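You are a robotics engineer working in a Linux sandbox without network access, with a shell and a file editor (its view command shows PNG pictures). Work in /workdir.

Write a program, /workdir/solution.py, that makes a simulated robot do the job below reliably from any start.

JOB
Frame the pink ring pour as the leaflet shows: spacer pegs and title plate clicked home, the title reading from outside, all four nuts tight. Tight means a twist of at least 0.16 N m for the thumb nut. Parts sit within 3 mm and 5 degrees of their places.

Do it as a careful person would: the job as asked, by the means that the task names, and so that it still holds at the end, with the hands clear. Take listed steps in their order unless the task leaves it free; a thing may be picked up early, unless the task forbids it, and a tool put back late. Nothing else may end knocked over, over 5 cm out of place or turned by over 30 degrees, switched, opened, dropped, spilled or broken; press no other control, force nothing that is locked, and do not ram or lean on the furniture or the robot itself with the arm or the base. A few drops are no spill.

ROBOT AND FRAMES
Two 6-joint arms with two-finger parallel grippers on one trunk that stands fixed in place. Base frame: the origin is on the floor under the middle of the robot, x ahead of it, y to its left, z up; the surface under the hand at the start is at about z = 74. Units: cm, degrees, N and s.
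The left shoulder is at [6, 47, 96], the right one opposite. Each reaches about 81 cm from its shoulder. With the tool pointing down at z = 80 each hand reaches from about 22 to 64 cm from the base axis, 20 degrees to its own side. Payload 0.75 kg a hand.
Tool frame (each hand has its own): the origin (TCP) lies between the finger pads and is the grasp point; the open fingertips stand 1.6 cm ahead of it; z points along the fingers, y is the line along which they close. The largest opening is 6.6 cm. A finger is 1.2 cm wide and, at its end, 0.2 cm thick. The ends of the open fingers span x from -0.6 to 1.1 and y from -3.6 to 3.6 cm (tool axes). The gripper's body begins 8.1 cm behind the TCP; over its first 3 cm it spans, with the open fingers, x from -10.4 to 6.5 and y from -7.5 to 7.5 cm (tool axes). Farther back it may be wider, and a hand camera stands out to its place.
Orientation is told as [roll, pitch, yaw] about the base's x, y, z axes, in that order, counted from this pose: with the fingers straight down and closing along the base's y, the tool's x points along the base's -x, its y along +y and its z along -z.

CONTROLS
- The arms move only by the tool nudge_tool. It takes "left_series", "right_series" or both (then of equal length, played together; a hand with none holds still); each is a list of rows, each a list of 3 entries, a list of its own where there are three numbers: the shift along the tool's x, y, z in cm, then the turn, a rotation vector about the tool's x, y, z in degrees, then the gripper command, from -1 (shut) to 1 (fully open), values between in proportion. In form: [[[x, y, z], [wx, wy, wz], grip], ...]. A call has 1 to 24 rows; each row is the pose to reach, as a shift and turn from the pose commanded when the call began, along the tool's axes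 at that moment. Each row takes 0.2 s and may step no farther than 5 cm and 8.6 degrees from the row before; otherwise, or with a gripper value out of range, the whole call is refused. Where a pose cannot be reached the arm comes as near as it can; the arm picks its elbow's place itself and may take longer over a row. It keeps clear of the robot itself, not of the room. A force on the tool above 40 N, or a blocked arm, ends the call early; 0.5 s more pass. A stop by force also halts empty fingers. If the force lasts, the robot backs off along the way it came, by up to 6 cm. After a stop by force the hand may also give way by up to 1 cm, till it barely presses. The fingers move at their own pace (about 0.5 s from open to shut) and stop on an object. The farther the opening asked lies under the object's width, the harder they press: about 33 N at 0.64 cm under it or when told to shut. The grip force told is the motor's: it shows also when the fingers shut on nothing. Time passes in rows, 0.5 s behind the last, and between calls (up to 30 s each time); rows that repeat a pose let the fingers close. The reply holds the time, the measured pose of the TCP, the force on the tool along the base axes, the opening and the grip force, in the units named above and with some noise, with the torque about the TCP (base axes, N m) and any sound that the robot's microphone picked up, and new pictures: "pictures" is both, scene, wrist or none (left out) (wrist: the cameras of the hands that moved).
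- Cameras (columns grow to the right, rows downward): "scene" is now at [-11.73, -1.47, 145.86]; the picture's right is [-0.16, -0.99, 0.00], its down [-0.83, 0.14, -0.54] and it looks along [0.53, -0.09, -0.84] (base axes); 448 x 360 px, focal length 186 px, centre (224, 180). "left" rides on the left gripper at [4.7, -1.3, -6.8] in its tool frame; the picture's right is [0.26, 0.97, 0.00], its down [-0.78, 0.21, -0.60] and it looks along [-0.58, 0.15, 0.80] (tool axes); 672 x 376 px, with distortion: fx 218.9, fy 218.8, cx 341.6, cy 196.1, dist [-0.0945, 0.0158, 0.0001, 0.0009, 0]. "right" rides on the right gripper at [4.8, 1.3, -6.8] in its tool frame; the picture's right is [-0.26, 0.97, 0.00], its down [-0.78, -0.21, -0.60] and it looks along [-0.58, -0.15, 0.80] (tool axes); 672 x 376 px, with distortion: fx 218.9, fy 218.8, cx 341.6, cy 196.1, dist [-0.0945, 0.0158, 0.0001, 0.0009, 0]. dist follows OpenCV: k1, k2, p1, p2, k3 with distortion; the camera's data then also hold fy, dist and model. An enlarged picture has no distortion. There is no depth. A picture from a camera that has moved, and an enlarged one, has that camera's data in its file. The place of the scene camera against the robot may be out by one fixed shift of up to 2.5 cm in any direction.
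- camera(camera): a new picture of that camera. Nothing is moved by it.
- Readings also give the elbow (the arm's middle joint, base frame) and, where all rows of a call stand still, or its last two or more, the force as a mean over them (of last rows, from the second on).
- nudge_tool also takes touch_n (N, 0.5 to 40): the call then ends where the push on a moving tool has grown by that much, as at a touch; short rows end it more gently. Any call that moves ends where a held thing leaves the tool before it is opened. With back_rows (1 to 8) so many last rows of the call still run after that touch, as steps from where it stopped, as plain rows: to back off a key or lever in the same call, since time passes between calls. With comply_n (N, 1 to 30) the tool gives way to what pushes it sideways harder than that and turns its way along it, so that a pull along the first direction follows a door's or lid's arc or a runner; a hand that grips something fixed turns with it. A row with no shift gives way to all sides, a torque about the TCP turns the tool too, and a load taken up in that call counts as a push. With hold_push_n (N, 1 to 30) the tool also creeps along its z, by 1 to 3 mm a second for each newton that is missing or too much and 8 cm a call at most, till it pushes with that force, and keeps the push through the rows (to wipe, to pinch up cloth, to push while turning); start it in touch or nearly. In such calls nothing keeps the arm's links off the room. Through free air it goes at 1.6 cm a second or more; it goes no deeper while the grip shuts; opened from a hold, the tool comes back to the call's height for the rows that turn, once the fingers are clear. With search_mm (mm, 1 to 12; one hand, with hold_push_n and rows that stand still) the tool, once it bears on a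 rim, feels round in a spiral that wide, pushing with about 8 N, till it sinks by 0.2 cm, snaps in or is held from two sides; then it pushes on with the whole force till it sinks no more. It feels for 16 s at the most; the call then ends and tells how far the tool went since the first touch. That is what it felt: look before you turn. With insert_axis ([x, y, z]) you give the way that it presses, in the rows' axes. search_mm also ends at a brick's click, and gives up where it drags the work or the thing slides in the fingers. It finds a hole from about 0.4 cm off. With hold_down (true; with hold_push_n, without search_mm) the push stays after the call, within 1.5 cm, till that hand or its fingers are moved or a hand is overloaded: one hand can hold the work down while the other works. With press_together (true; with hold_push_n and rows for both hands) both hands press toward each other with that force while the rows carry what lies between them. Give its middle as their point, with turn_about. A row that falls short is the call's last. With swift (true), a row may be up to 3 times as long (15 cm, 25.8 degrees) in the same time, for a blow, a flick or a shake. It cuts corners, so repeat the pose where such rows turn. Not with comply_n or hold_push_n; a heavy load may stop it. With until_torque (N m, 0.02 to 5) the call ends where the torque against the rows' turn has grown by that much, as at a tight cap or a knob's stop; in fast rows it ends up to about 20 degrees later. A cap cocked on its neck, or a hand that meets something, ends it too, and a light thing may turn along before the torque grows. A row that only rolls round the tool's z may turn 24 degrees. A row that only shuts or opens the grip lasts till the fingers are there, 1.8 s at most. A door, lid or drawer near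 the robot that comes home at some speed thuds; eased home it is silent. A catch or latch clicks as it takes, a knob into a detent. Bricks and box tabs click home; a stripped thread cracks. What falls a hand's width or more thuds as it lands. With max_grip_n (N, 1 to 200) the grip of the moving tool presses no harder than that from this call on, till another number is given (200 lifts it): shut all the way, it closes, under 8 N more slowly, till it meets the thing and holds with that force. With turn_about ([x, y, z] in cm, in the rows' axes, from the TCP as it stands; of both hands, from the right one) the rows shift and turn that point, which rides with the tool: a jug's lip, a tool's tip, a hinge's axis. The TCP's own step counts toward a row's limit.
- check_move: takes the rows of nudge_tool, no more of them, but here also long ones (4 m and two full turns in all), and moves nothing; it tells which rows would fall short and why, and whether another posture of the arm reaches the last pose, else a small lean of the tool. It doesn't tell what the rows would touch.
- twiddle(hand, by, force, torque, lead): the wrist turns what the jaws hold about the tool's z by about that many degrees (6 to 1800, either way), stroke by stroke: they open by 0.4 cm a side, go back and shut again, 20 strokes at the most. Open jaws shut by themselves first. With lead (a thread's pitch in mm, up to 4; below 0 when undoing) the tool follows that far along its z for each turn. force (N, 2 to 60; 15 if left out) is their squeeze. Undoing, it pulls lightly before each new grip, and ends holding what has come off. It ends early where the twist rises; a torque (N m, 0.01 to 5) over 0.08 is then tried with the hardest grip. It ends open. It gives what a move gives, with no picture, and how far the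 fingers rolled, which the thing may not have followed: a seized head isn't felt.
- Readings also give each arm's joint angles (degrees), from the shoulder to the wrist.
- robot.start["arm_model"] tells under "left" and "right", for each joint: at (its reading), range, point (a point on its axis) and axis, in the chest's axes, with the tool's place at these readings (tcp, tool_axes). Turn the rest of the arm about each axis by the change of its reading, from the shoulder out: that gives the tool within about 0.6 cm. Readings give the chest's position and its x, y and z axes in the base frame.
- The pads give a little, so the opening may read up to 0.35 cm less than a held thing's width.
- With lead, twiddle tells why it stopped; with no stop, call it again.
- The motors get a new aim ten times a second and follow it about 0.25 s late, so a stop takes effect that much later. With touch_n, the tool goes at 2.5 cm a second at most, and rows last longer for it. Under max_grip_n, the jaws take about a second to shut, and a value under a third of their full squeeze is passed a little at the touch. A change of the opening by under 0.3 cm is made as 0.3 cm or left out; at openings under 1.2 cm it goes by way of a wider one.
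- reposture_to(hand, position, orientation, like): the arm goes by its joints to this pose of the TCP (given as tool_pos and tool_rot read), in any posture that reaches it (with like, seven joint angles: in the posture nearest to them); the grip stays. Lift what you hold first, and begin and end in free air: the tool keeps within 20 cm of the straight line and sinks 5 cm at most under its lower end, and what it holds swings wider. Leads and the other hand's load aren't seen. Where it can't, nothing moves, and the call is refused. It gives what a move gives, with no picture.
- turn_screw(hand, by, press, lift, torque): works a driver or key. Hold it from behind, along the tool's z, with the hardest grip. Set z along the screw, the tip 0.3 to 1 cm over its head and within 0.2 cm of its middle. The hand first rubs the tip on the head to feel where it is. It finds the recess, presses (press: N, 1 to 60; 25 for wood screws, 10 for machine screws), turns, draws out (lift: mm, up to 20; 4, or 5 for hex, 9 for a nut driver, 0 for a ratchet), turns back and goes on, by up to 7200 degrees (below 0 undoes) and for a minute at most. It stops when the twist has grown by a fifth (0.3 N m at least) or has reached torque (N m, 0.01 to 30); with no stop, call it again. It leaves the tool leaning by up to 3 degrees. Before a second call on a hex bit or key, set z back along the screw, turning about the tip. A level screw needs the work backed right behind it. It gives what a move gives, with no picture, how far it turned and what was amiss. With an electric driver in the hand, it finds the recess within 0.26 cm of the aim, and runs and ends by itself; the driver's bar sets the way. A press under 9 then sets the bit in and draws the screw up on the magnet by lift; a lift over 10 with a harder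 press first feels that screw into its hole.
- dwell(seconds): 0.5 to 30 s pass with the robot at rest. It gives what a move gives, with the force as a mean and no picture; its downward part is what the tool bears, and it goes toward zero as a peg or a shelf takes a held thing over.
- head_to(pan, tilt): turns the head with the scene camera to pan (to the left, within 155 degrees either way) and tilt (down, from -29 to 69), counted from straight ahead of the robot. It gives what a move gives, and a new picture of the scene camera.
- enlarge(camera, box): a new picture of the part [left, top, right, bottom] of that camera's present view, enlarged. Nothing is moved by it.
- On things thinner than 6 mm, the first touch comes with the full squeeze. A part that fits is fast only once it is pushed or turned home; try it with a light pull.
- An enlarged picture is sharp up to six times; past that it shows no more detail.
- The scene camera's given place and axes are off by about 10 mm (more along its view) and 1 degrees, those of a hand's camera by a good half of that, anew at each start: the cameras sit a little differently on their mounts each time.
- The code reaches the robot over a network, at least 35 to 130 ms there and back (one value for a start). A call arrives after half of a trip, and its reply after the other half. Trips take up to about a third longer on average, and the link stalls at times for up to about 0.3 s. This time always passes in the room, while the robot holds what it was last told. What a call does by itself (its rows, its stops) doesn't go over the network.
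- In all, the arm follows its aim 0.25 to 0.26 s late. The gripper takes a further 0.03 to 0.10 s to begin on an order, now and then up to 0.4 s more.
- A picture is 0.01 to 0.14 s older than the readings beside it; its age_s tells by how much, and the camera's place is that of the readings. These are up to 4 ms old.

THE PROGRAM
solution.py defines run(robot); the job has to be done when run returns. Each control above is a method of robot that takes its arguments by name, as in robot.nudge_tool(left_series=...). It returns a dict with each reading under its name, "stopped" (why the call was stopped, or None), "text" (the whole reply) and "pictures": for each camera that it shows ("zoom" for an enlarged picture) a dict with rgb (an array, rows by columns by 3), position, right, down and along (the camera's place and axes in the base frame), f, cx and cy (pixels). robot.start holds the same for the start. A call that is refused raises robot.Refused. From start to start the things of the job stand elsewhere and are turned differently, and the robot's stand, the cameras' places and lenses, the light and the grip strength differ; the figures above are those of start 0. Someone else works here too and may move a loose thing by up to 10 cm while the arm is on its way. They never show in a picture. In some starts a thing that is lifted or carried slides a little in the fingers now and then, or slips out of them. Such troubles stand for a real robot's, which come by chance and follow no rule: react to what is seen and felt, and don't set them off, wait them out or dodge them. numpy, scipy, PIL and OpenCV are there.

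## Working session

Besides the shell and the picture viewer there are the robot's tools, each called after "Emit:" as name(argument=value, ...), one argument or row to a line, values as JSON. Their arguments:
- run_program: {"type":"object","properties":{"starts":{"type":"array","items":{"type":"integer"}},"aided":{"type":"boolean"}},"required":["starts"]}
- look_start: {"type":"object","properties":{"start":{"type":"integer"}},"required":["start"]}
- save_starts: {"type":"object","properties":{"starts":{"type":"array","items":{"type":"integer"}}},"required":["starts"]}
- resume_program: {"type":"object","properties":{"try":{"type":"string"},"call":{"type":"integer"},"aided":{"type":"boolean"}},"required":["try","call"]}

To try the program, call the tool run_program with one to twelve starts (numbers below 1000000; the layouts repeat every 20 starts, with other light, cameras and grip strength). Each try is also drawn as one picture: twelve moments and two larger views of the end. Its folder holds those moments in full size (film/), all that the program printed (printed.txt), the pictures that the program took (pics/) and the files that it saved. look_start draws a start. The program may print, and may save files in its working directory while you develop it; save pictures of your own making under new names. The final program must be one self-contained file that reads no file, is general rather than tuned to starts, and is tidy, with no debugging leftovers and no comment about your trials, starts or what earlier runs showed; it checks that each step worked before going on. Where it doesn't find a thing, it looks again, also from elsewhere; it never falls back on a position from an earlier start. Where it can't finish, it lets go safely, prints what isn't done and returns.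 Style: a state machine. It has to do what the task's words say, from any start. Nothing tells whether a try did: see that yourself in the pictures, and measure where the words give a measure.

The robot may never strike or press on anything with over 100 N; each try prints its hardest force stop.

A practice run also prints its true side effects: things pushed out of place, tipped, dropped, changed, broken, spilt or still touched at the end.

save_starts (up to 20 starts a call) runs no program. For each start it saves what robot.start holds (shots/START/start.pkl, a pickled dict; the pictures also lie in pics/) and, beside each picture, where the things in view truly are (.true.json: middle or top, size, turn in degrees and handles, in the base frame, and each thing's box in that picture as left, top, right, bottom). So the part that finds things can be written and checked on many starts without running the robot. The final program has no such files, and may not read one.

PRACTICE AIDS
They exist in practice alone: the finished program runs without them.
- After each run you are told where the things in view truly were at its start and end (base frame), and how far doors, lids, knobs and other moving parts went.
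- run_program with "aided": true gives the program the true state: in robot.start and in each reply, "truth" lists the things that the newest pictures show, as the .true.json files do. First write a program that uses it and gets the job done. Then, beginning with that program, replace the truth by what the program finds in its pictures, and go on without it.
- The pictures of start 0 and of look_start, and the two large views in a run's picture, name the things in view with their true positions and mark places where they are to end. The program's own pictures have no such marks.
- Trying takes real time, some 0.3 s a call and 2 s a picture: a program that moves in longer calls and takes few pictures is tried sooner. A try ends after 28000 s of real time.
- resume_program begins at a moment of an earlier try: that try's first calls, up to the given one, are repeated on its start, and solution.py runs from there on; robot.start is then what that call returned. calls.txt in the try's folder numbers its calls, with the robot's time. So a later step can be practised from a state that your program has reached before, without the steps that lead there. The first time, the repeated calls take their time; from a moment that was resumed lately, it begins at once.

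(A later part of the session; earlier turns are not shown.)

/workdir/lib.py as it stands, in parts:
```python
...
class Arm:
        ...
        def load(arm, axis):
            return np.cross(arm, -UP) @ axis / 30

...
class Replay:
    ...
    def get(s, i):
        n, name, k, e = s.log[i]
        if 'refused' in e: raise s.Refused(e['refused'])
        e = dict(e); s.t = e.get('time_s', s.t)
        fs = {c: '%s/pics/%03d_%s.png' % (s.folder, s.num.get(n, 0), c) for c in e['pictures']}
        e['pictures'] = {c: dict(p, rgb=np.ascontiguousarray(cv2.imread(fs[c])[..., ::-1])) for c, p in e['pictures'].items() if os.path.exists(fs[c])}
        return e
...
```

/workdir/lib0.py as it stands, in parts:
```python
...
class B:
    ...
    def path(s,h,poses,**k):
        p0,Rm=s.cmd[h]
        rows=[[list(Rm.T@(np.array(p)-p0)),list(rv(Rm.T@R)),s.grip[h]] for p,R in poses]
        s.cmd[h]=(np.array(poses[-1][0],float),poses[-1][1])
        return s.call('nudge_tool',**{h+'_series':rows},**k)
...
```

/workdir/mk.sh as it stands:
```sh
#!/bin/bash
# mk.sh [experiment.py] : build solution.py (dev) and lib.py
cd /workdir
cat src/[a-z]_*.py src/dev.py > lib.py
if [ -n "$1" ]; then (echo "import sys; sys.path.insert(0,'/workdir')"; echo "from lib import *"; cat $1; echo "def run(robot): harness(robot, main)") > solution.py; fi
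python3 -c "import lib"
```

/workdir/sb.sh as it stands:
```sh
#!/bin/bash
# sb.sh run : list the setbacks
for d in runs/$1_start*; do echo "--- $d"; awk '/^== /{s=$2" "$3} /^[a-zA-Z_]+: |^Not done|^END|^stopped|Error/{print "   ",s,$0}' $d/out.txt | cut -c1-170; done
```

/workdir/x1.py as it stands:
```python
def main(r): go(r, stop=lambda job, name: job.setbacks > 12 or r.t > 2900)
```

View /workdir/runs/052_start43/film.png

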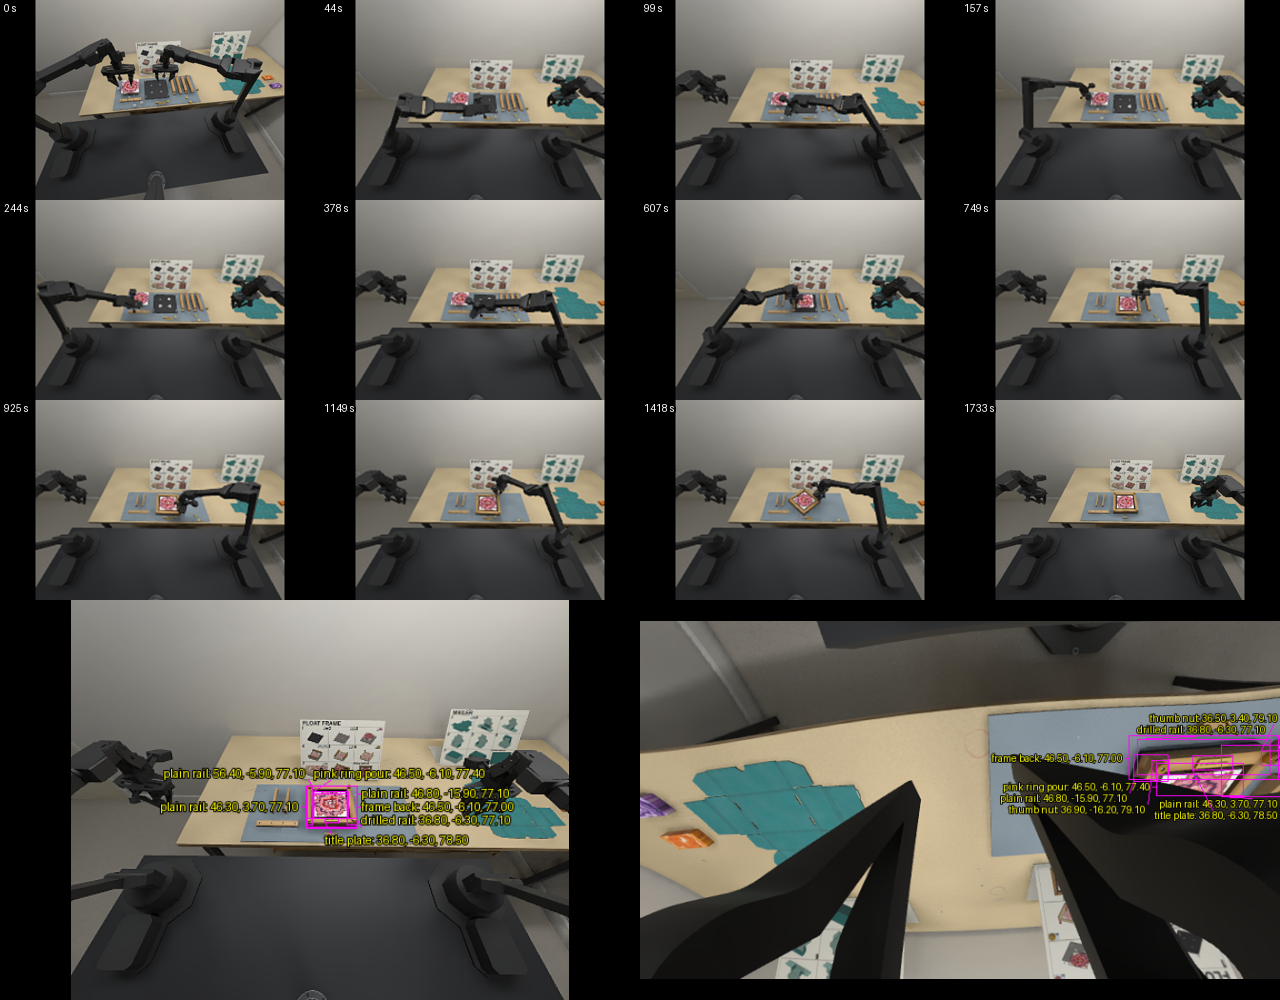

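```bash
cd /workdir; cp solution.py good_052.py; ./mk.sh x1.py; ls runs/052_start43 | head; grep -c . runs/052_start43/calls.txt; head -5 runs/052_start43/calls.txt | cut -c1-200
```

```text
calls.txt
film
film.png
pics
printed.txt
solution.py
1089
1 0.8 s reposture_to
2 3.8 s nudge_tool
3 4.5 s reposture_to
4 7.7 s nudge_tool
5 8.9 s head_to
```

```bash
cd /workdir; cat > an44.py <<'E'
from an12 import *
for d in sorted(glob.glob('runs/03[3-6]_start*')+glob.glob('runs/048_start*')):
    if not os.path.exists(d+'/log.pkl'): continue
    log=pickle.load(open(d+'/log.pkl','rb')); last={}; shut={}
    for n,name,k,e in log:
        if 'left_width' not in e: continue
        for a in('left','right'):
            rows=k.get(a+'_series'); w=e[a+'_width']
            if rows and rows[-1][2]==-1 and a in last and shut.get(a) is not None and last[a][a+'_width']>1.2 and w<0.9 or (rows and 'left the tool' in (e.get('stopped') or '')):
                print(d[5:],n,a,'w %.2f->%.2f'%(last[a][a+'_width'],w),'from',np.array(last[a][a+'_tool_pos']),'at',np.array(e[a+'_tool_pos']),'since grip %.1fs'%(e['time_s']-(shut.get(a) or 0)),'rows',len(rows),(e.get('stopped') or '')[:20])
            if rows: shut[a]=(shut.get(a) or e['time_s']) if rows[-1][2]==-1 else None
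            last[a]=e
E
python3 an44.py
```

```text
034_start0 1273 right w 1.88->0.00 from [ 36.46 -14.94  80.6 ] at [ 36.31 -14.52  80.66] since grip 7.8s rows 24 stopped in row 21 (r
034_start0 1299 right w 1.75->0.00 from [ 36.18 -16.34  80.7 ] at [ 35.57 -15.52  80.66] since grip 14.0s rows 22 stopped in row 12 (r
034_start6 917 right w 1.74->0.00 from [ 38.39 -21.11  80.7 ] at [ 38.91 -20.54  81.08] since grip 23.1s rows 20 stopped in row 19 (r
034_start6 1173 right w 1.87->0.00 from [37.6  -2.74 80.21] at [36.82 -1.9  80.27] since grip 6.9s rows 24 stopped in row 20 (r
034_start8 313 right w 2.30->0.00 from [ 46.51 -28.85  77.84] at [ 46.47 -28.89  79.88] since grip 1.8s rows 3 stopped in row 3 (ri
034_start8 756 right w 1.75->0.00 from [ 37.46 -14.95  80.84] at [ 37.74 -13.98  81.21] since grip 15.4s rows 22 stopped in row 21 (r
034_start8 1052 right w 1.75->0.00 from [29.97 -7.08 84.47] at [30.32 -6.55 80.36] since grip 94.4s rows 8 stopped in row 6 (ri
035_start22 591 right w 1.76->0.00 from [ 46.2  -45.32  76.09] at [ 46.03 -45.36  77.98] since grip 2.0s rows 3 stopped in row 3 (ri
035_start25 589 right w 1.77->0.00 from [ 41.8  -13.56  80.65] at [ 41.17 -13.4   80.63] since grip 8.6s rows 24 stopped in row 22 (r
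035_start26 310 right w 2.38->0.00 from [ 43.69 -35.38  79.74] at [ 44.31 -33.63  85.5 ] since grip 3.1s rows 24 stopped in row 4 (ri
035_start26 473 right w 2.34->0.00 from [ 46.21 -23.78  79.87] at [ 47.83 -20.39  85.34] since grip 3.3s rows 9 stopped in row 5 (ri
035_start26 601 right w 2.42->0.00 from [ 50.94 -29.57  79.65] at [ 51.04 -29.55  80.76] since grip 2.4s rows 11 stopped in row 1 (ri
035_start30 649 right w 1.75->0.00 from [34.5  -4.8  80.71] at [35.16 -5.38 80.74] since grip 3.9s rows 24 stopped in row 12 (r
035_start30 760 right w 1.88->0.00 from [ 53.08 -24.52  80.67] at [ 52.78 -23.64  80.78] since grip 5.1s rows 24 stopped in row 16 (r
036_start42 577 right w 1.86->0.00 from [ 31.33 -12.9   78.53] at [33.4  -0.49 83.02] since grip 4.0s rows 14 stopped in row 11 (r
048_start48 361 right w 2.31->0.00 from [ 46.54 -28.77  79.71] at [ 46.47 -27.71  85.86] since grip 3.1s rows 24 stopped in row 4 (ri
```

```bash
cd /workdir; ./mk.sh x1.py; cp lib.py lib53.py; cat solution.py
```

```text
import sys; sys.path.insert(0,'/workdir')
from lib import *
def main(r): go(r, stop=lambda job, name: job.setbacks > 12 or r.t > 2900)
def run(robot): harness(robot, main)
```

Emit:
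run_program(
  starts=[47,51,52,56,59,66,60,61,62,64,75,98],
)

```text
start 47: the program ran to its end; ended at 1243 s after 726 calls; force stops 0; side effects: none; picture: runs/053_start47/film.png
truly, at the start (base frame, cm): frame back middle [46.8, -6.0, 77.0], turned -90.0 degrees; pink ring pour middle [49.8, 17.5, 77.9], turned -90.0 degrees; drilled rail middle [48.7, -33.2, 76.0], turned 180.0 degrees; plain rail middle [48.7, -22.0, 76.0], turned 180.0 degrees; plain rail middle [48.7, -27.6, 76.0], turned 180.0 degrees; plain rail middle [48.7, -38.8, 76.0], turned 180.0 degrees; spacer peg middle [37.0, 32.6, 75.3], turned 84.0 degrees; spacer peg middle [29.6, 21.4, 75.9], turned -159.0 degrees; spacer peg middle [30.3, 0.4, 75.9], turned -15.0 degrees; spacer peg middle [32.2, 10.7, 75.9], turned 14.0 degrees; thumb nut middle [32.3, -12.6, 75.2], turned 80.0 degrees; thumb nut middle [32.2, -37.8, 75.2], turned -38.0 degrees; thumb nut middle [41.1, -45.0, 74.9], turned 106.0 degrees; thumb nut middle [30.1, -42.4, 75.2], turned 100.0 degrees; title plate middle [32.0, -28.9, 75.1], turned -153.0 degrees; framing work board middle [45.0, -6.0, 75.5], turned -90.0 degrees
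truly, at the end (base frame, cm): frame back middle [45.2, -5.0, 77.0], turned 50.0 degrees; pink ring pour middle [45.2, -5.0, 77.4], turned 51.0 degrees; drilled rail middle [52.6, -11.4, 77.1], turned 50.0 degrees; plain rail middle [37.7, 1.3, 77.1], turned 50.0 degrees; plain rail middle [38.8, -12.5, 77.2], turned 139.0 degrees; plain rail middle [51.5, 2.5, 77.1], turned 140.0 degrees; thumb nut middle [31.4, -6.2, 79.1], turned 107.0 degrees; thumb nut middle [29.0, -35.2, 75.2], turned -41.0 degrees; thumb nut middle [41.1, -44.8, 74.6], turned 108.0 degrees; thumb nut middle [26.7, -39.6, 75.2], turned 98.0 degrees; title plate middle [29.2, -26.2, 75.1], turned -155.0 degrees
END steps 91 setbacks 13 t 1243 filled 10

start 51: the program ran to its end; ended at 1736 s after 1081 calls; force stops 0; side effects: none; picture: runs/053_start51/film.png
truly, at the start (base frame, cm): frame back middle [46.8, 4.0, 77.0], turned -90.0 degrees; pink ring pour middle [49.7, 27.5, 77.9], turned -90.0 degrees; drilled rail middle [48.8, -23.2, 76.0], turned -180.0 degrees; plain rail middle [48.8, -12.0, 76.0], turned -180.0 degrees; plain rail middle [48.8, -17.6, 76.0], turned -180.0 degrees; plain rail middle [48.8, -28.8, 76.0], turned -180.0 degrees; spacer peg middle [38.0, 17.4, 75.9], turned -4.0 degrees; spacer peg middle [31.8, 29.8, 75.9], turned -76.0 degrees; spacer peg middle [30.1, 38.7, 75.9], turned -39.0 degrees; spacer peg middle [28.9, 0.2, 75.9], turned -83.0 degrees; thumb nut middle [29.6, -12.0, 75.2], turned 67.0 degrees; thumb nut middle [29.6, -21.9, 75.2], turned 17.0 degrees; thumb nut middle [33.8, -20.5, 75.2], turned -129.0 degrees; thumb nut middle [29.9, -31.0, 75.2], turned -167.0 degrees; title plate middle [31.7, 12.0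, 75.1], turned 52.0 degrees; framing work board middle [45.0, 4.0, 75.5], turned -90.0 degrees
truly, at the end (base frame, cm): frame back middle [46.8, 4.4, 77.0], turned -87.0 degrees; pink ring pour middle [46.8, 4.4, 77.4], turned -88.0 degrees; drilled rail middle [36.9, 3.9, 77.1], turned -87.0 degrees; plain rail middle [56.6, 4.8, 77.1], turned -87.0 degrees; plain rail middle [46.3, 14.2, 77.1], turned 3.0 degrees; plain rail middle [47.4, -5.4, 77.1], turned 3.0 degrees; thumb nut middle [36.5, 13.6, 79.1], turned 15.0 degrees; thumb nut middle [37.5, -5.9, 79.1], turned -82.0 degrees; thumb nut middle [56.1, 14.7, 79.1], turned 30.0 degrees; thumb nut middle [57.1, -4.9, 79.1], turned -92.0 degrees; title plate middle [36.9, 3.9, 78.5], turned -87.0 degrees
END steps 91 setbacks 1 t 1736 filled 14

start 52: the program ran to its end; ended at 1814 s after 1129 calls; force stops 0; side effects: none; picture: runs/053_start52/film.png
truly, at the start (base frame, cm): frame back middle [46.0, 3.0, 77.0], turned -91.0 degrees; pink ring pour middle [49.3, 26.4, 77.9], turned -91.0 degrees; drilled rail middle [47.7, -24.3, 76.0], turned 179.0 degrees; plain rail middle [47.8, -13.1, 76.0], turned 179.0 degrees; plain rail middle [47.7, -18.7, 76.0], turned 179.0 degrees; plain rail middle [47.6, -29.9, 76.0], turned 179.0 degrees; spacer peg middle [38.3, 38.2, 75.9], turned 156.0 degrees; spacer peg middle [32.2, 36.1, 75.9], turned 124.0 degrees; spacer peg middle [30.2, 18.7, 75.9], turned -155.0 degrees; spacer peg middle [29.8, 26.0, 75.9], turned 171.0 degrees; thumb nut middle [28.2, -18.6, 75.2], turned 13.0 degrees; thumb nut middle [33.3, -35.4, 75.0], turned 138.0 degrees; thumb nut middle [28.2, -26.6, 75.2], turned -135.0 degrees; thumb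 nut middle [32.0, -17.9, 75.2], turned 179.0 degrees; title plate middle [27.8, 3.7, 75.1], turned 91.0 degrees; framing work board middle [44.2, 3.0, 75.5], turned -91.0 degrees
truly, at the end (base frame, cm): frame back middle [45.7, 3.1, 77.0], turned -94.0 degrees; pink ring pour middle [45.7, 3.1, 77.4], turned -94.0 degrees; drilled rail middle [35.9, 3.8, 77.1], turned -94.0 degrees; plain rail middle [55.6, 2.5, 77.1], turned -94.0 degrees; plain rail middle [46.3, 12.9, 77.1], turned -4.0 degrees; plain rail middle [45.1, -6.7, 77.1], turned -4.0 degrees; thumb nut middle [36.6, 13.5, 79.1], turned 159.0 degrees; thumb nut middle [54.9, -7.3, 79.1], turned -43.0 degrees; thumb nut middle [35.3, -6.1, 79.1], turned -114.0 degrees; thumb nut middle [56.1, 12.2, 79.1], turned -25.0 degrees; title plate middle [35.9, 3.8, 78.5], turned -94.0 degrees
END steps 97 setbacks 2 t 1814 filled 14

start 56: the program ran to its end; ended at 1700 s after 1037 calls; force stops 0; side effects: none; picture: runs/053_start56/film.png
truly, at the start (base frame, cm): frame back middle [46.8, -6.0, 77.0], turned -90.0 degrees; pink ring pour middle [49.8, 17.5, 77.9], turned -90.0 degrees; drilled rail middle [48.8, -33.2, 76.0], turned -180.0 degrees; plain rail middle [48.8, -22.0, 76.0], turned -180.0 degrees; plain rail middle [48.8, -27.6, 76.0], turned -180.0 degrees; plain rail middle [48.8, -38.8, 76.0], turned -180.0 degrees; spacer peg middle [29.8, 24.4, 75.9], turned 159.0 degrees; spacer peg middle [32.9, 19.6, 75.9], turned -130.0 degrees; spacer peg middle [48.5, 29.7, 75.9], turned 84.0 degrees; spacer peg middle [40.0, 31.4, 75.9], turned -90.0 degrees; thumb nut middle [30.9, -21.8, 75.2], turned 9.0 degrees; thumb nut middle [37.9, -45.3, 74.6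], turned -53.0 degrees; thumb nut middle [31.7, -1.6, 75.2], turned 54.0 degrees; thumb nut middle [35.1, -23.8, 75.2], turned -56.0 degrees; title plate middle [31.9, 11.0, 75.1], turned -88.0 degrees; framing work board middle [45.0, -6.0, 75.5], turned -90.0 degrees
truly, at the end (base frame, cm): frame back middle [46.9, -6.7, 77.0], turned -92.0 degrees; pink ring pour middle [46.9, -6.7, 77.4], turned -91.0 degrees; drilled rail middle [37.0, -6.3, 77.1], turned -92.0 degrees; plain rail middle [56.7, -7.0, 77.1], turned -92.0 degrees; plain rail middle [47.2, 3.2, 77.1], turned -2.0 degrees; plain rail middle [46.6, -16.4, 77.1], turned -2.0 degrees; thumb nut middle [37.4, 3.5, 79.1], turned -125.0 degrees; thumb nut middle [36.8, -16.1, 79.1], turned 83.0 degrees; thumb nut middle [57.0, 2.8, 79.1], turned 104.0 degrees; title plate middle [37.0, -6.3, 78.5], turned -92.0 degrees
END steps 88 setbacks 0 t 1700 filled 14

start 59: the program ran to its end; ended at 2002 s after 1357 calls; force stops 0; side effects: none; picture: runs/053_start59/film.png
truly, at the start (base frame, cm): frame back middle [46.8, 4.0, 77.0], turned -90.0 degrees; pink ring pour middle [49.7, 27.5, 77.9], turned -90.0 degrees; drilled rail middle [48.8, -23.2, 76.0], turned -180.0 degrees; plain rail middle [48.8, -12.0, 76.0], turned -180.0 degrees; plain rail middle [48.8, -17.6, 76.0], turned -180.0 degrees; plain rail middle [48.8, -28.8, 76.0], turned -180.0 degrees; spacer peg middle [29.1, 28.2, 75.9], turned 17.0 degrees; spacer peg middle [32.0, 17.2, 75.9], turned -144.0 degrees; spacer peg middle [40.8, 40.9, 75.9], turned -153.0 degrees; spacer peg middle [29.6, 22.1, 75.9], turned -176.0 degrees; thumb nut middle [29.4, -25.5, 75.2], turned -3.0 degrees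; thumb nut middle [37.1, -34.9, 74.9], turned 104.0 degrees; thumb nut middle [29.3, -33.2, 75.2], turned 124.0 degrees; thumb nut middle [31.5, -17.5, 75.2], turned 77.0 degrees; title plate middle [29.1, -3.9, 75.1], turned -78.0 degrees; framing work board middle [45.0, 4.0, 75.5], turned -90.0 degrees
truly, at the end (base frame, cm): frame back middle [48.1, 5.6, 77.0], turned -75.0 degrees; pink ring pour middle [48.2, 5.6, 77.4], turned -76.0 degrees; drilled rail middle [38.6, 3.2, 77.1], turned -76.0 degrees; plain rail middle [57.7, 8.0, 77.1], turned -76.0 degrees; plain rail middle [45.7, 15.1, 77.1], turned 15.0 degrees; plain rail middle [50.6, -4.0, 77.1], turned 15.0 degrees; thumb nut middle [36.2, 12.6, 79.1], turned -19.0 degrees; thumb nut middle [41.1, -6.4, 79.1], turned 133.0 degrees; title plate middle [29.1, -3.9, 75.1], turned -78.0 degrees; framing work board middle [45.0, 4.0, 75.5], turned -90.0 degrees
END steps 173 setbacks 13 t 2002 filled 13

start 66: the program ran to its end; ended at 1767 s after 1094 calls; force stops 0; side effects: none; picture: runs/053_start66/film.png
truly, at the start (base frame, cm): frame back middle [51.3, -8.1, 77.0], turned -90.0 degrees; pink ring pour middle [54.2, 15.4, 77.9], turned -90.0 degrees; drilled rail middle [46.1, -35.4, 76.0], turned -179.0 degrees; plain rail middle [48.3, -24.1, 76.0], turned 176.0 degrees; plain rail middle [53.2, -29.7, 76.0], turned 180.0 degrees; plain rail middle [53.2, -40.9, 76.0], turned 180.0 degrees; spacer peg middle [38.6, 20.1, 75.8], turned 8.0 degrees; spacer peg middle [34.3, 15.7, 75.9], turned -158.0 degrees; spacer peg middle [46.4, 27.7, 75.9], turned -68.0 degrees; spacer peg middle [41.2, 7.6, 76.4], turned 90.0 degrees; thumb nut middle [37.7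, -13.8, 75.2], turned -165.0 degrees; thumb nut middle [35.3, -19.0, 75.2], turned -155.0 degrees; thumb nut middle [45.6, -49.6, 74.6], turned -136.0 degrees; title plate middle [33.8, 0.0, 75.1], turned 97.0 degrees; framing work board middle [49.5, -8.1, 75.5], turned -90.0 degrees
truly, at the end (base frame, cm): frame back middle [50.9, -8.0, 77.0], turned -89.0 degrees; pink ring pour middle [50.9, -7.9, 77.4], turned -88.0 degrees; drilled rail middle [41.0, -8.1, 77.1], turned -89.0 degrees; plain rail middle [60.7, -7.8, 77.1], turned -89.0 degrees; plain rail middle [50.8, 1.9, 77.1], turned 1.0 degrees; plain rail middle [51.0, -17.7, 77.1], turned 1.0 degrees; thumb nut middle [60.5, 2.0, 79.1], turned 32.0 degrees; thumb nut middle [41.2, -17.9, 79.1], turned 132.0 degrees; thumb nut middle [40.9, 1.7, 79.1], turned -123.0 degrees; title plate middle [41.0, -8.1, 78.5], turned -89.0 degrees
END steps 92 setbacks 0 t 1767 filled 14

start 60: the program ran to its end; ended at 1607 s after 989 calls; force stops 0; side effects: none; picture: runs/053_start60/film.png
truly, at the start (base frame, cm): frame back middle [46.8, -11.0, 77.0], turned -90.0 degrees; pink ring pour middle [49.8, 12.5, 77.9], turned -90.0 degrees; drilled rail middle [48.8, -49.9, 75.9], turned 172.0 degrees; plain rail middle [48.7, -27.0, 76.0], turned 180.0 degrees; plain rail middle [48.7, -32.6, 76.0], turned 180.0 degrees; plain rail middle [48.7, -43.8, 76.0], turned 180.0 degrees; spacer peg middle [37.8, 23.2, 75.9], turned 96.0 degrees; spacer peg middle [31.6, 27.6, 75.3], turned -103.0 degrees; spacer peg middle [30.9, 5.4, 75.9], turned -122.0 degrees; spacer peg middle [31.8, 0.9, 75.9], turned -92.0 degrees; thumb nut middle [28.8, -32.0, 75.2], turned 134.0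 degrees; thumb nut middle [34.0, -49.7, 74.9], turned -66.0 degrees; thumb nut middle [30.2, -49.6, 75.0], turned -162.0 degrees; title plate middle [31.0, -18.4, 75.1], turned 66.0 degrees; framing work board middle [45.0, -11.0, 75.5], turned -90.0 degrees; leaflet middle [77.1, -12.2, 87.3], turned -95.0 degrees
truly, at the end (base frame, cm): frame back middle [46.5, -10.6, 77.0], turned -89.0 degrees; pink ring pour middle [46.5, -10.6, 77.4], turned -89.0 degrees; drilled rail middle [36.7, -10.7, 77.1], turned -89.0 degrees; plain rail middle [56.3, -10.4, 77.1], turned -89.0 degrees; plain rail middle [46.4, -0.7, 77.1], turned 1.0 degrees; plain rail middle [46.6, -20.4, 77.1], turned 1.0 degrees; spacer peg middle [50.7, -6.3, 76.3], turned 110.0 degrees; spacer peg middle [50.8, -14.8, 76.3], turned -177.0 degrees; spacer peg middle [42.2, -6.4, 76.3], turned -122.0 degrees; spacer peg middle [42.3, -14.9, 76.3], turned -92.0 degrees; thumb nut middle [36.6, -0.9, 79.1], turned -72.0 degrees; thumb nut middle [56.2, -0.7, 79.1], turned -120.0 degrees; thumb nut middle [36.8, -20.5, 79.1], turned -107.0 degrees; title plate middle [36.7, -10.7, 78.5], turned -89.0 degrees
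END steps 88 setbacks 0 t 1607 filled 14

start 61: the program ran to its end; ended at 2014 s after 1224 calls; force stops 0; side effects: none; picture: runs/053_start61/film.png
truly, at the start (base frame, cm): frame back middle [45.8, 10.3, 77.0], turned -90.0 degrees; pink ring pour middle [48.5, 33.8, 77.9], turned -90.0 degrees; drilled rail middle [47.9, -16.9, 76.0], turned -180.0 degrees; plain rail middle [47.8, -5.7, 76.0], turned -180.0 degrees; plain rail middle [47.9, -11.3, 76.0], turned -180.0 degrees; plain rail middle [48.0, -22.5, 76.0], turned -180.0 degrees; spacer peg middle [33.1, 27.2, 75.8], turned 41.0 degrees; spacer peg middle [35.6, 47.5, 75.9], turned -104.0 degrees; spacer peg middle [28.6, 47.5, 75.9], turned -8.0 degrees; thumb nut middle [28.0, -3.6, 75.2], turned -128.0 degrees; thumb nut middle [36.1, -30.2, 74.6], turned 81.0 degrees; thumb nut middle [32.2, -13.7, 75.2], turned -67.0 degrees; thumb nut middle [30.8, -21.4, 75.2], turned -91.0 degrees; title plate middle [30.4, 3.0, 75.1], turned -15.0 degrees; framing work board middle [44.0, 10.3, 75.5], turned -90.0 degrees; leaflet middle [76.2, 13.2, 87.3], turned -98.0 degrees
truly, at the end (base frame, cm): frame back middle [45.4, 10.3, 77.0], turned -87.0 degrees; pink ring pour middle [45.5, 10.3, 77.4], turned -87.0 degrees; drilled rail middle [35.6, 9.9, 77.1], turned -87.0 degrees; plain rail middle [55.3, 10.7, 77.1], turned 93.0 degrees; plain rail middle [45.9, 0.5, 77.1], turned -178.0 degrees; plain rail middle [44.9, 20.1, 77.1], turned -178.0 degrees; thumb nut middle [55.6, 1.0, 79.1], turned 178.0 degrees; thumb nut middle [35.2, 19.7, 79.1], turned -152.0 degrees; thumb nut middle [36.1, 0.1, 79.1], turned -115.0 degrees; title plate middle [35.6,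 9.9, 78.5], turned -87.0 degrees
END steps 117 setbacks 3 t 2014 filled 14

start 62: the program ran to its end; ended at 1645 s after 989 calls; force stops 0; side effects: none; picture: runs/053_start62/film.png
truly, at the start (base frame, cm): frame back middle [46.8, -6.0, 77.0], turned -90.0 degrees; pink ring pour middle [49.8, 17.5, 77.9], turned -90.0 degrees; drilled rail middle [48.8, -33.2, 76.0], turned -180.0 degrees; plain rail middle [48.8, -22.0, 76.0], turned -180.0 degrees; plain rail middle [48.8, -27.6, 76.0], turned -180.0 degrees; plain rail middle [48.8, -38.8, 76.0], turned -180.0 degrees; spacer peg middle [30.8, 6.7, 75.9], turned -129.0 degrees; spacer peg middle [42.0, 32.3, 75.3], turned 30.0 degrees; spacer peg middle [30.8, 16.7, 75.9], turned 145.0 degrees; spacer peg middle [34.4, 21.7, 75.8], turned -53.0 degrees; thumb nut middle [30.0, -20.0, 75.2], turned 71.0 degrees; thumb nut middle [46.1, -45.3, 74.6], turned -128.0 degrees; thumb nut middle [31.7, -13.2, 75.2], turned -54.0 degrees; thumb nut middle [31.0, -45.3, 74.6], turned 6.0 degrees; title plate middle [30.5, -1.7, 75.1], turned -98.0 degrees; framing work board middle [45.0, -6.0, 75.5], turned -90.0 degrees
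truly, at the end (base frame, cm): frame back middle [47.0, -6.3, 77.0], turned -91.0 degrees; pink ring pour middle [47.0, -6.3, 77.4], turned -90.0 degrees; drilled rail middle [37.1, -6.2, 77.1], turned -91.0 degrees; plain rail middle [56.8, -6.4, 77.1], turned -90.0 degrees; plain rail middle [47.1, 3.5, 77.1], turned -1.0 degrees; plain rail middle [46.9, -16.1, 77.1], turned -1.0 degrees; thumb nut middle [37.3, 3.6, 79.1], turned 11.0 degrees; thumb nut middle [56.9, 3.3, 79.1], turned -31.0 degrees; thumb nut middle [37.1, -16.0, 79.1], turned -83.0 degrees; title plate middle [37.1, -6.2, 78.5], turned -91.0 degrees
END steps 91 setbacks 2 t 1645 filled 14

start 64: the program ran to its end; ended at 1541 s after 916 calls; force stops 0; side effects: none; picture: runs/053_start64/film.png
truly, at the start (base frame, cm): frame back middle [51.1, -10.6, 77.0], turned -90.0 degrees; pink ring pour middle [53.9, 12.9, 77.9], turned -90.0 degrees; drilled rail middle [53.3, -37.8, 76.0], turned -180.0 degrees; plain rail middle [53.2, -26.6, 76.0], turned -180.0 degrees; plain rail middle [53.2, -32.2, 76.0], turned -180.0 degrees; plain rail middle [53.3, -43.4, 76.0], turned -180.0 degrees; spacer peg middle [50.6, 25.4, 75.9], turned -123.0 degrees; spacer peg middle [42.0, 24.7, 75.9], turned -61.0 degrees; spacer peg middle [36.5, 9.0, 75.9], turned -152.0 degrees; spacer peg middle [35.5, 3.9, 75.9], turned 158.0 degrees; thumb nut middle [34.0, -42.5, 75.2], turned 43.0 degrees; thumb nut middle [35.7, -22.5, 75.2], turned -53.0 degrees; thumb nut middle [51.3, -47.8, 75.2], turned 89.0 degrees; thumb nut middle [46.0, -50.3, 74.6], turned 79.0 degrees; title plate middle [35.1, -8.4, 75.7], turned -31.0 degrees; framing work board middle [49.3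, -10.6, 75.5], turned -90.0 degrees
truly, at the end (base frame, cm): frame back middle [50.2, -9.4, 77.0], turned -101.0 degrees; pink ring pour middle [50.3, -9.4, 77.4], turned -101.0 degrees; drilled rail middle [40.6, -7.5, 77.1], turned -101.0 degrees; plain rail middle [59.8, -11.4, 77.1], turned -101.0 degrees; plain rail middle [52.1, 0.2, 77.1], turned -12.0 degrees; plain rail middle [48.3, -19.0, 77.2], turned -12.0 degrees; thumb nut middle [34.0, -42.5, 75.2], turned 43.0 degrees; thumb nut middle [42.5, 2.1, 79.1], turned -61.0 degrees; thumb nut middle [61.7, -1.8, 79.1], turned -89.0 degrees; thumb nut middle [38.6, -17.1, 79.1], turned -38.0 degrees; title plate middle [37.4, -26.2, 75.1], turned -135.0 degrees
END steps 100 setbacks 13 t 1540 filled 12

start 75: the program ran to its end; ended at 380 s after 241 calls; force stops 0; side effects: none; picture: runs/053_start75/film.png
truly, at the start (base frame, cm): frame back middle [51.8, 4.0, 77.0], turned -90.0 degrees; pink ring pour middle [54.7, 27.5, 77.9], turned -90.0 degrees; drilled rail middle [53.8, -23.2, 76.0], turned -180.0 degrees; plain rail middle [53.8, -12.0, 76.0], turned -180.0 degrees; plain rail middle [53.8, -17.6, 76.0], turned -180.0 degrees; plain rail middle [53.8, -28.8, 76.0], turned -180.0 degrees; spacer peg middle [37.0, 34.1, 75.9], turned 31.0 degrees; spacer peg middle [54.8, 38.6, 75.9], turned -73.0 degrees; spacer peg middle [39.0, 23.6, 75.9], turned 133.0 degrees; spacer peg middle [41.3, 42.7, 75.3], turned 160.0 degrees; thumb nut middle [34.0, -8.7, 75.2], turned -7.0 degrees; thumb nut middle [38.8, -17.2, 75.2], turned 170.0 degrees; title plate middle [35.7, 7.5, 75.5], turned -63.0 degrees; framing work board middle [50.0, 4.0, 75.5], turned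 -90.0 degrees
truly, at the end (base frame, cm): frame back middle [49.1, -0.4, 78.5], turned -114.0 degrees; pink ring pour middle [54.7, 27.5, 77.9], turned -90.0 degrees; drilled rail middle [53.8, -23.2, 76.0], turned -180.0 degrees; plain rail middle [53.8, -12.0, 76.0], turned -180.0 degrees; plain rail middle [53.8, -17.6, 76.0], turned -180.0 degrees; plain rail middle [53.8, -28.8, 76.0], turned -180.0 degrees; spacer peg middle [38.1, 4.1, 75.7], turned -37.0 degrees; spacer peg middle [46.9, 5.1, 77.1], turned -81.0 degrees; spacer peg middle [38.1, 15.5, 75.9], turned -91.0 degrees; spacer peg middle [43.5, -2.7, 78.1], turned -177.0 degrees; thumb nut middle [34.0, -8.7, 75.2], turned -7.0 degrees; thumb nut middle [51.7, -32.6, 75.2], turned 157.0 degrees; thumb nut middle [38.8, -17.2, 75.2], turned 170.0 degrees; thumb nut middle [55.5, -33.0, 75.2], turned -8.0 degrees; title plate middle [35.6, 7.5, 75.5], turned -63.0 degrees
END steps 50 setbacks 13 t 380 filled 3

start 98: the program ran to its end; ended at 2136 s after 1354 calls; force stops 0; side effects: none; picture: runs/053_start98/film.png
truly, at the start (base frame, cm): frame back middle [51.8, 9.0, 77.0], turned -90.0 degrees; pink ring pour middle [54.8, 32.5, 77.9], turned -90.0 degrees; drilled rail middle [53.8, -18.2, 76.0], turned -180.0 degrees; plain rail middle [53.8, -7.0, 76.0], turned -180.0 degrees; plain rail middle [53.8, -12.6, 76.0], turned -180.0 degrees; plain rail middle [53.8, -23.8, 76.0], turned -180.0 degrees; spacer peg middle [38.7, 42.3, 75.9], turned -145.0 degrees; spacer peg middle [37.4, 30.9, 75.9], turned -13.0 degrees; spacer peg middle [38.7, 48.1, 75.2], turned -156.0 degrees; spacer peg middle [45.5, 43.1, 75.9], turned -81.0 degrees; thumb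 nut middle [38.5, -8.8, 75.2], turned -169.0 degrees; thumb nut middle [37.2, 3.2, 75.2], turned -4.0 degrees; thumb nut middle [41.9, -27.7, 75.2], turned 46.0 degrees; title plate middle [35.1, 11.4, 75.1], turned -118.0 degrees; framing work board middle [50.0, 9.0, 75.5], turned -90.0 degrees
truly, at the end (base frame, cm): frame back middle [51.5, 8.5, 77.0], turned -92.0 degrees; pink ring pour middle [51.5, 8.5, 77.4], turned -93.0 degrees; drilled rail middle [41.6, 9.0, 77.1], turned -92.0 degrees; plain rail middle [61.3, 8.1, 77.1], turned -92.0 degrees; plain rail middle [51.9, 18.4, 77.1], turned -3.0 degrees; plain rail middle [51.1, -1.3, 77.1], turned -3.0 degrees; thumb nut middle [41.3, -0.9, 79.1], turned -138.0 degrees; thumb nut middle [60.9, -1.7, 79.1], turned 115.0 degrees; thumb nut middle [61.7, 17.9, 79.1], turned 174.0 degrees; thumb nut middle [42.1, 18.7, 79.1], turned -35.0 degrees; title plate middle [41.6, 9.0, 78.5], turned -92.0 degrees
END steps 126 setbacks 3 t 2136 filled 14
```

```bash
cd /workdir && ls && wc -l src/*.py && ./sb.sh 053 2>&1 | head -150
```

```text
__pycache__
an1.py
an10.py
an11.py
an12.py
an13.py
an14.py
an15.py
an16.py
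an17.py
an18.py
an19.py
an2.py
an20.py
an21.py
an22.py
an23.py
an24.py
an25.py
an26.py
an27.py
an28.py
an29.py
an3.py
an30.py
an31.py
an32.py
an33.py
an34.py
an35.py
an36.py
an37.py
an38.py
an39.py
an4.py
an40.py
an41.py
an42.py
an43.py
an44.py
an5.py
an6.py
an7.py
an8.py
an9.py
base0.py
bx.py
cal.pkl
col.py
ed.py
final.sh
good_052.py
kin0.py
lib.py
lib0.py
lib35.py
lib36.py
lib53.py
mid39.pkl
mk.sh
mont.py
pics
pp.py
runs
sb.sh
seg.sh
sh.py
shots
sm.sh
solution.py
src
src_v1
src_v2
src_v3
src_v4
src_v5
st1.py
st2.py
st3.py
start0
sysid.pkl
t1.py
t10.py
t11.py
t2.py
t20.py
t21.py
t3.py
t30.py
t31.py
t4.py
t5.py
t6.py
t7.py
t8.py
t9.py
tab.py
tab2.py
twin.py
v
vis0.py
x1.py
x2.py
x3.py
x4.py
x5.py
x6.py
x7.py
x8.py
   121 src/a_geometry.py
   301 src/b_vision.py
   333 src/c_arm.py
   161 src/d_shapes.py
   197 src/dev.py
   113 src/e_survey.py
   164 src/f_finding.py
   167 src/g_bench.py
   305 src/h_hands.py
   123 src/i_turning.py
   311 src/j_fitting.py
   275 src/k_job.py
  2571 total
--- runs/053_start47
    #270 444s insert: the right arm was stopped: stopped in row 1 (right hand): the held thing left the tool; the commanded pose is now the measured one
    #544 852s take: the right arm was stopped: stopped in row 3 (right hand): the held thing left the tool; the commanded pose is now the measured one
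    #693 1116s turn_frame: the fingers do not get down round the rail
    #706 1150s survey: the frame is not to be seen
    #709 1164s survey: the frame is not to be seen
    #711 1174s survey: the frame is not to be seen
    #713 1183s survey: the frame is not to be seen
    #715 1194s survey: the frame is not to be seen
    #717 1203s survey: the frame is not to be seen
    #719 1213s survey: the frame is not to be seen
    #721 1223s survey: the frame is not to be seen
    #723 1232s survey: the frame is not to be seen
    #725 1243s survey: the frame is not to be seen
    #726 1243s stopped
    #726 1243s END steps 91 setbacks 13 t 1243 filled 10
--- runs/053_start51
    #328 515s take: the upper rail is not where it was seen
    #1077 1726s END steps 91 setbacks 1 t 1736 filled 14
--- runs/053_start52
    #703 1116s turn_frame: the fingers missed the rail
    #986 1567s fasten: the fingers missed the thumb nut
    #1127 1809s END steps 97 setbacks 2 t 1814 filled 14
--- runs/053_start56
    #1033 1691s END steps 88 setbacks 0 t 1700 filled 14
--- runs/053_start59
    #609 916s stand_up: the thumb nut is not where it was seen
    #982 1557s relay: no title plate can be brought to its seat
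    #1017 1597s relay: no title plate can be brought to its seat
    #1054 1635s relay: no title plate can be brought to its seat
    #1087 1671s relay: no title plate can be brought to its seat
    #1121 1722s relay: no title plate can be brought to its seat
    #1157 1761s relay: no title plate can be brought to its seat
    #1215 1828s relay: no title plate can be brought to its seat
    #1224 1839s stand_up: no hand reaches the fallen title plate
    #1254 1885s relay: no title plate can be brought to its seat
    #1289 1925s relay: no title plate can be brought to its seat
    #1324 1964s relay: no title plate can be brought to its seat
    #1354 1998s relay: no title plate can be brought to its seat
    #1357 2002s stopped
    #1357 2002s END steps 173 setbacks 13 t 2002 filled 13
--- runs/053_start60
    #985 1600s END steps 88 setbacks 0 t 1607 filled 14
--- runs/053_start61
    #152 236s take: the left arm was stopped: out of reach
    #464 752s insert: the upper rail does not go in
    #503 820s insert: the right arm was stopped: stopped in row 5 (right hand): the held thing left the tool; the commanded pose is now the measured one
    #1220 2005s END steps 117 setbacks 3 t 2014 filled 14
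--- runs/053_start62
    #55 90s take: the fingers missed the spacer peg
    #206 325s insert: the right arm was stopped: stopped in row 18 (right hand): the held thing left the tool; the commanded pose is now the measured one
    #985 1636s END steps 91 setbacks 2 t 1645 filled 14
--- runs/053_start64
    #879 1397s turn_frame: the fingers do not get down round the rail
    #892 1429s survey: the frame is not to be seen
    #895 1442s survey: the frame is not to be seen
    #897 1452s survey: the frame is not to be seen
    #899 1461s survey: the frame is not to be seen
    #901 1471s survey: the frame is not to be seen
    #903 1481s survey: the frame is not to be seen
    #905 1491s survey: the frame is not to be seen
    #907 1501s survey: the frame is not to be seen
    #909 1512s survey: the frame is not to be seen
    #911 1521s survey: the frame is not to be seen
    #913 1531s survey: the frame is not to be seen
    #915 1540s survey: the frame is not to be seen
    #916 1540s stopped
    #916 1540s END steps 100 setbacks 13 t 1540 filled 12
--- runs/053_start66
    #1090 1760s END steps 92 setbacks 0 t 1767 filled 14
--- runs/053_start75
    #127 193s insert: the left arm was stopped: stopped in row 24 (left hand): the held thing left the tool; the commanded pose is now the measured one
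    #177 261s relay: no spacer peg can be brought to its seat
    #203 299s insert: the left arm was stopped: out of reach
    #221 327s survey: the frame is not to be seen
    #224 336s survey: the frame is not to be seen
    #226 342s survey: the frame is not to be seen
    #228 347s survey: the frame is not to be seen
    #230 352s survey: the frame is not to be seen
    #232 358s survey: the frame is not to be seen
    #234 363s survey: the frame is not to be seen
    #236 369s survey: the frame is not to be seen
    #238 374s survey: the frame is not to be seen
    #240 380s survey: the frame is not to be seen
    #241 380s stopped
    #241 380s END steps 50 setbacks 13 t 380 filled 3
--- runs/053_start98
    #1028 1598s relay: the thumb nut is not where it was seen
    #1199 1896s stand_up: no hand reaches the fallen title plate
    #1216 1932s stand_up: the title plate is not where it was seen
    #1350 2129s END steps 126 setbacks 3 t 2136 filled 14
```

```bash
cd /workdir && cat seg.sh sm.sh pp.py && ./seg.sh 053_start47 660 712 | cut -c1-260
```

```text
#!/bin/bash
# seg.sh folder n0 n1 : part of a log
awk -v a=$2 -v b=$3 '/^== #/{n=substr($2,2)+0} n>=a&&n<=b' runs/$1/out.txt | cut -c1-${4:-190}
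#!/bin/bash
# sm.sh folder : short story of a run
grep "^== .*\(take\|stand_up\|search\|relay\|make_room\)\|examine\|^[a-z_]*: \|DROP\|measured" runs/$1/out.txt | sed 's/(was.*//; s/  examine [a-z]* [a-z]* / /; s/  measured #[0-9]* [a-z]* [a-z]* /M/; s/^== #[0-9]* [0-9]*s //; s/  */ /g' | cut -c1-100 | tr '\n' '|' | cut -c1-${2:-2500}; echo
"""pp.py cols scale folder:n[:cam] ... : show the pictures of some calls"""
from lib import *
import functools
@functools.lru_cache(None)
def rp(f): return Replay('runs/'+f)
def pic(folder,n):
    r=rp(folder); i=[e[0] for e in r.log].index(n); ps=r.get(i)['pictures']; im=list(ps.values())[0]['rgb'][...,::-1].copy()
    cv2.putText(im,'%s #%d'%(folder[4:],n),(4,14),0,0.5,(0,255,255),1); return im
if __name__=='__main__':
    ims=[]; 
    for a in sys.argv[3:]:
        f,ns=a.split(':'); ims+=[pic(f,int(n)) for n in ns.split(',')]
    ims=[cv2.resize(i,None,fx=376/i.shape[0],fy=376/i.shape[0],interpolation=cv2.INTER_AREA)[:,:672] for i in ims]
    sheet(ims,int(sys.argv[1]),sc=float(sys.argv[2]))
== #676 1090s turn_frame
  grip 0.3s right [-4.5   9.8   1.75] n 27/27
  watch #679 True [ 46.65  -6.15  75.69 145.22   0.  ] 0.1s
  locate #679 [ 46.55  -6.2   75.69 145.03   0.14] d [ 0.05  0.1   0.   -0.13  0.06 -0.19]
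  grasp right #684 tip [ 44.68 -16.81  77.5 ] miss [ 0.06 -0.    0.1 ] rot [ 0.15 -0.25  0.2 ] F [0.5 0.5 2.1] w 2.32
  watch #687 True [ 46.71  -6.64  75.69 143.26   0.  ] 0.6s
    lead #687 True want [ 46.78  -6.05  75.69 137.51   0.  ] w 2.39 F [12.   3.4 -6.2]
  watch #689 False [ 47.92  -6.24  75.69 122.27   0.  ] 6.8s
    lead #689 False want [ 47.04  -5.84  75.69 122.07   0.  ] w 3.02 F [ 9.7 -1.6 -3.9]
  watch #693 False [ 47.92  -6.24  75.69 122.27   0.  ] 7.4s
== #693 1116s turn_frame
  grip 0.3s right [-9.8   2.5   1.75] n 21/21
  watch #696 False [ 47.92  -6.24  75.69 122.27   0.  ] 8.6s
  locate #696 [ 47.92  -6.24  75.69 122.27   0.  ] d [0. 0. 0. 0. 0. 0.]
turn_frame: the fingers do not get down round the rail
== #703 1146s recover
== #706 1150s survey
  watch #708 False [ 47.92  -6.24  75.69 122.27   0.  ] 8.9s
survey: the frame is not to be seen
== #708 1154s recover
== #709 1164s survey
  watch #710 False [ 47.92  -6.24  75.69 122.27   0.  ] 9.1s
survey: the frame is not to be seen
== #710 1164s recover
== #711 1174s survey
  watch #712 False [ 47.92  -6.24  75.69 122.27   0.  ] 8.6s
survey: the frame is not to be seen
== #712 1174s recover
```

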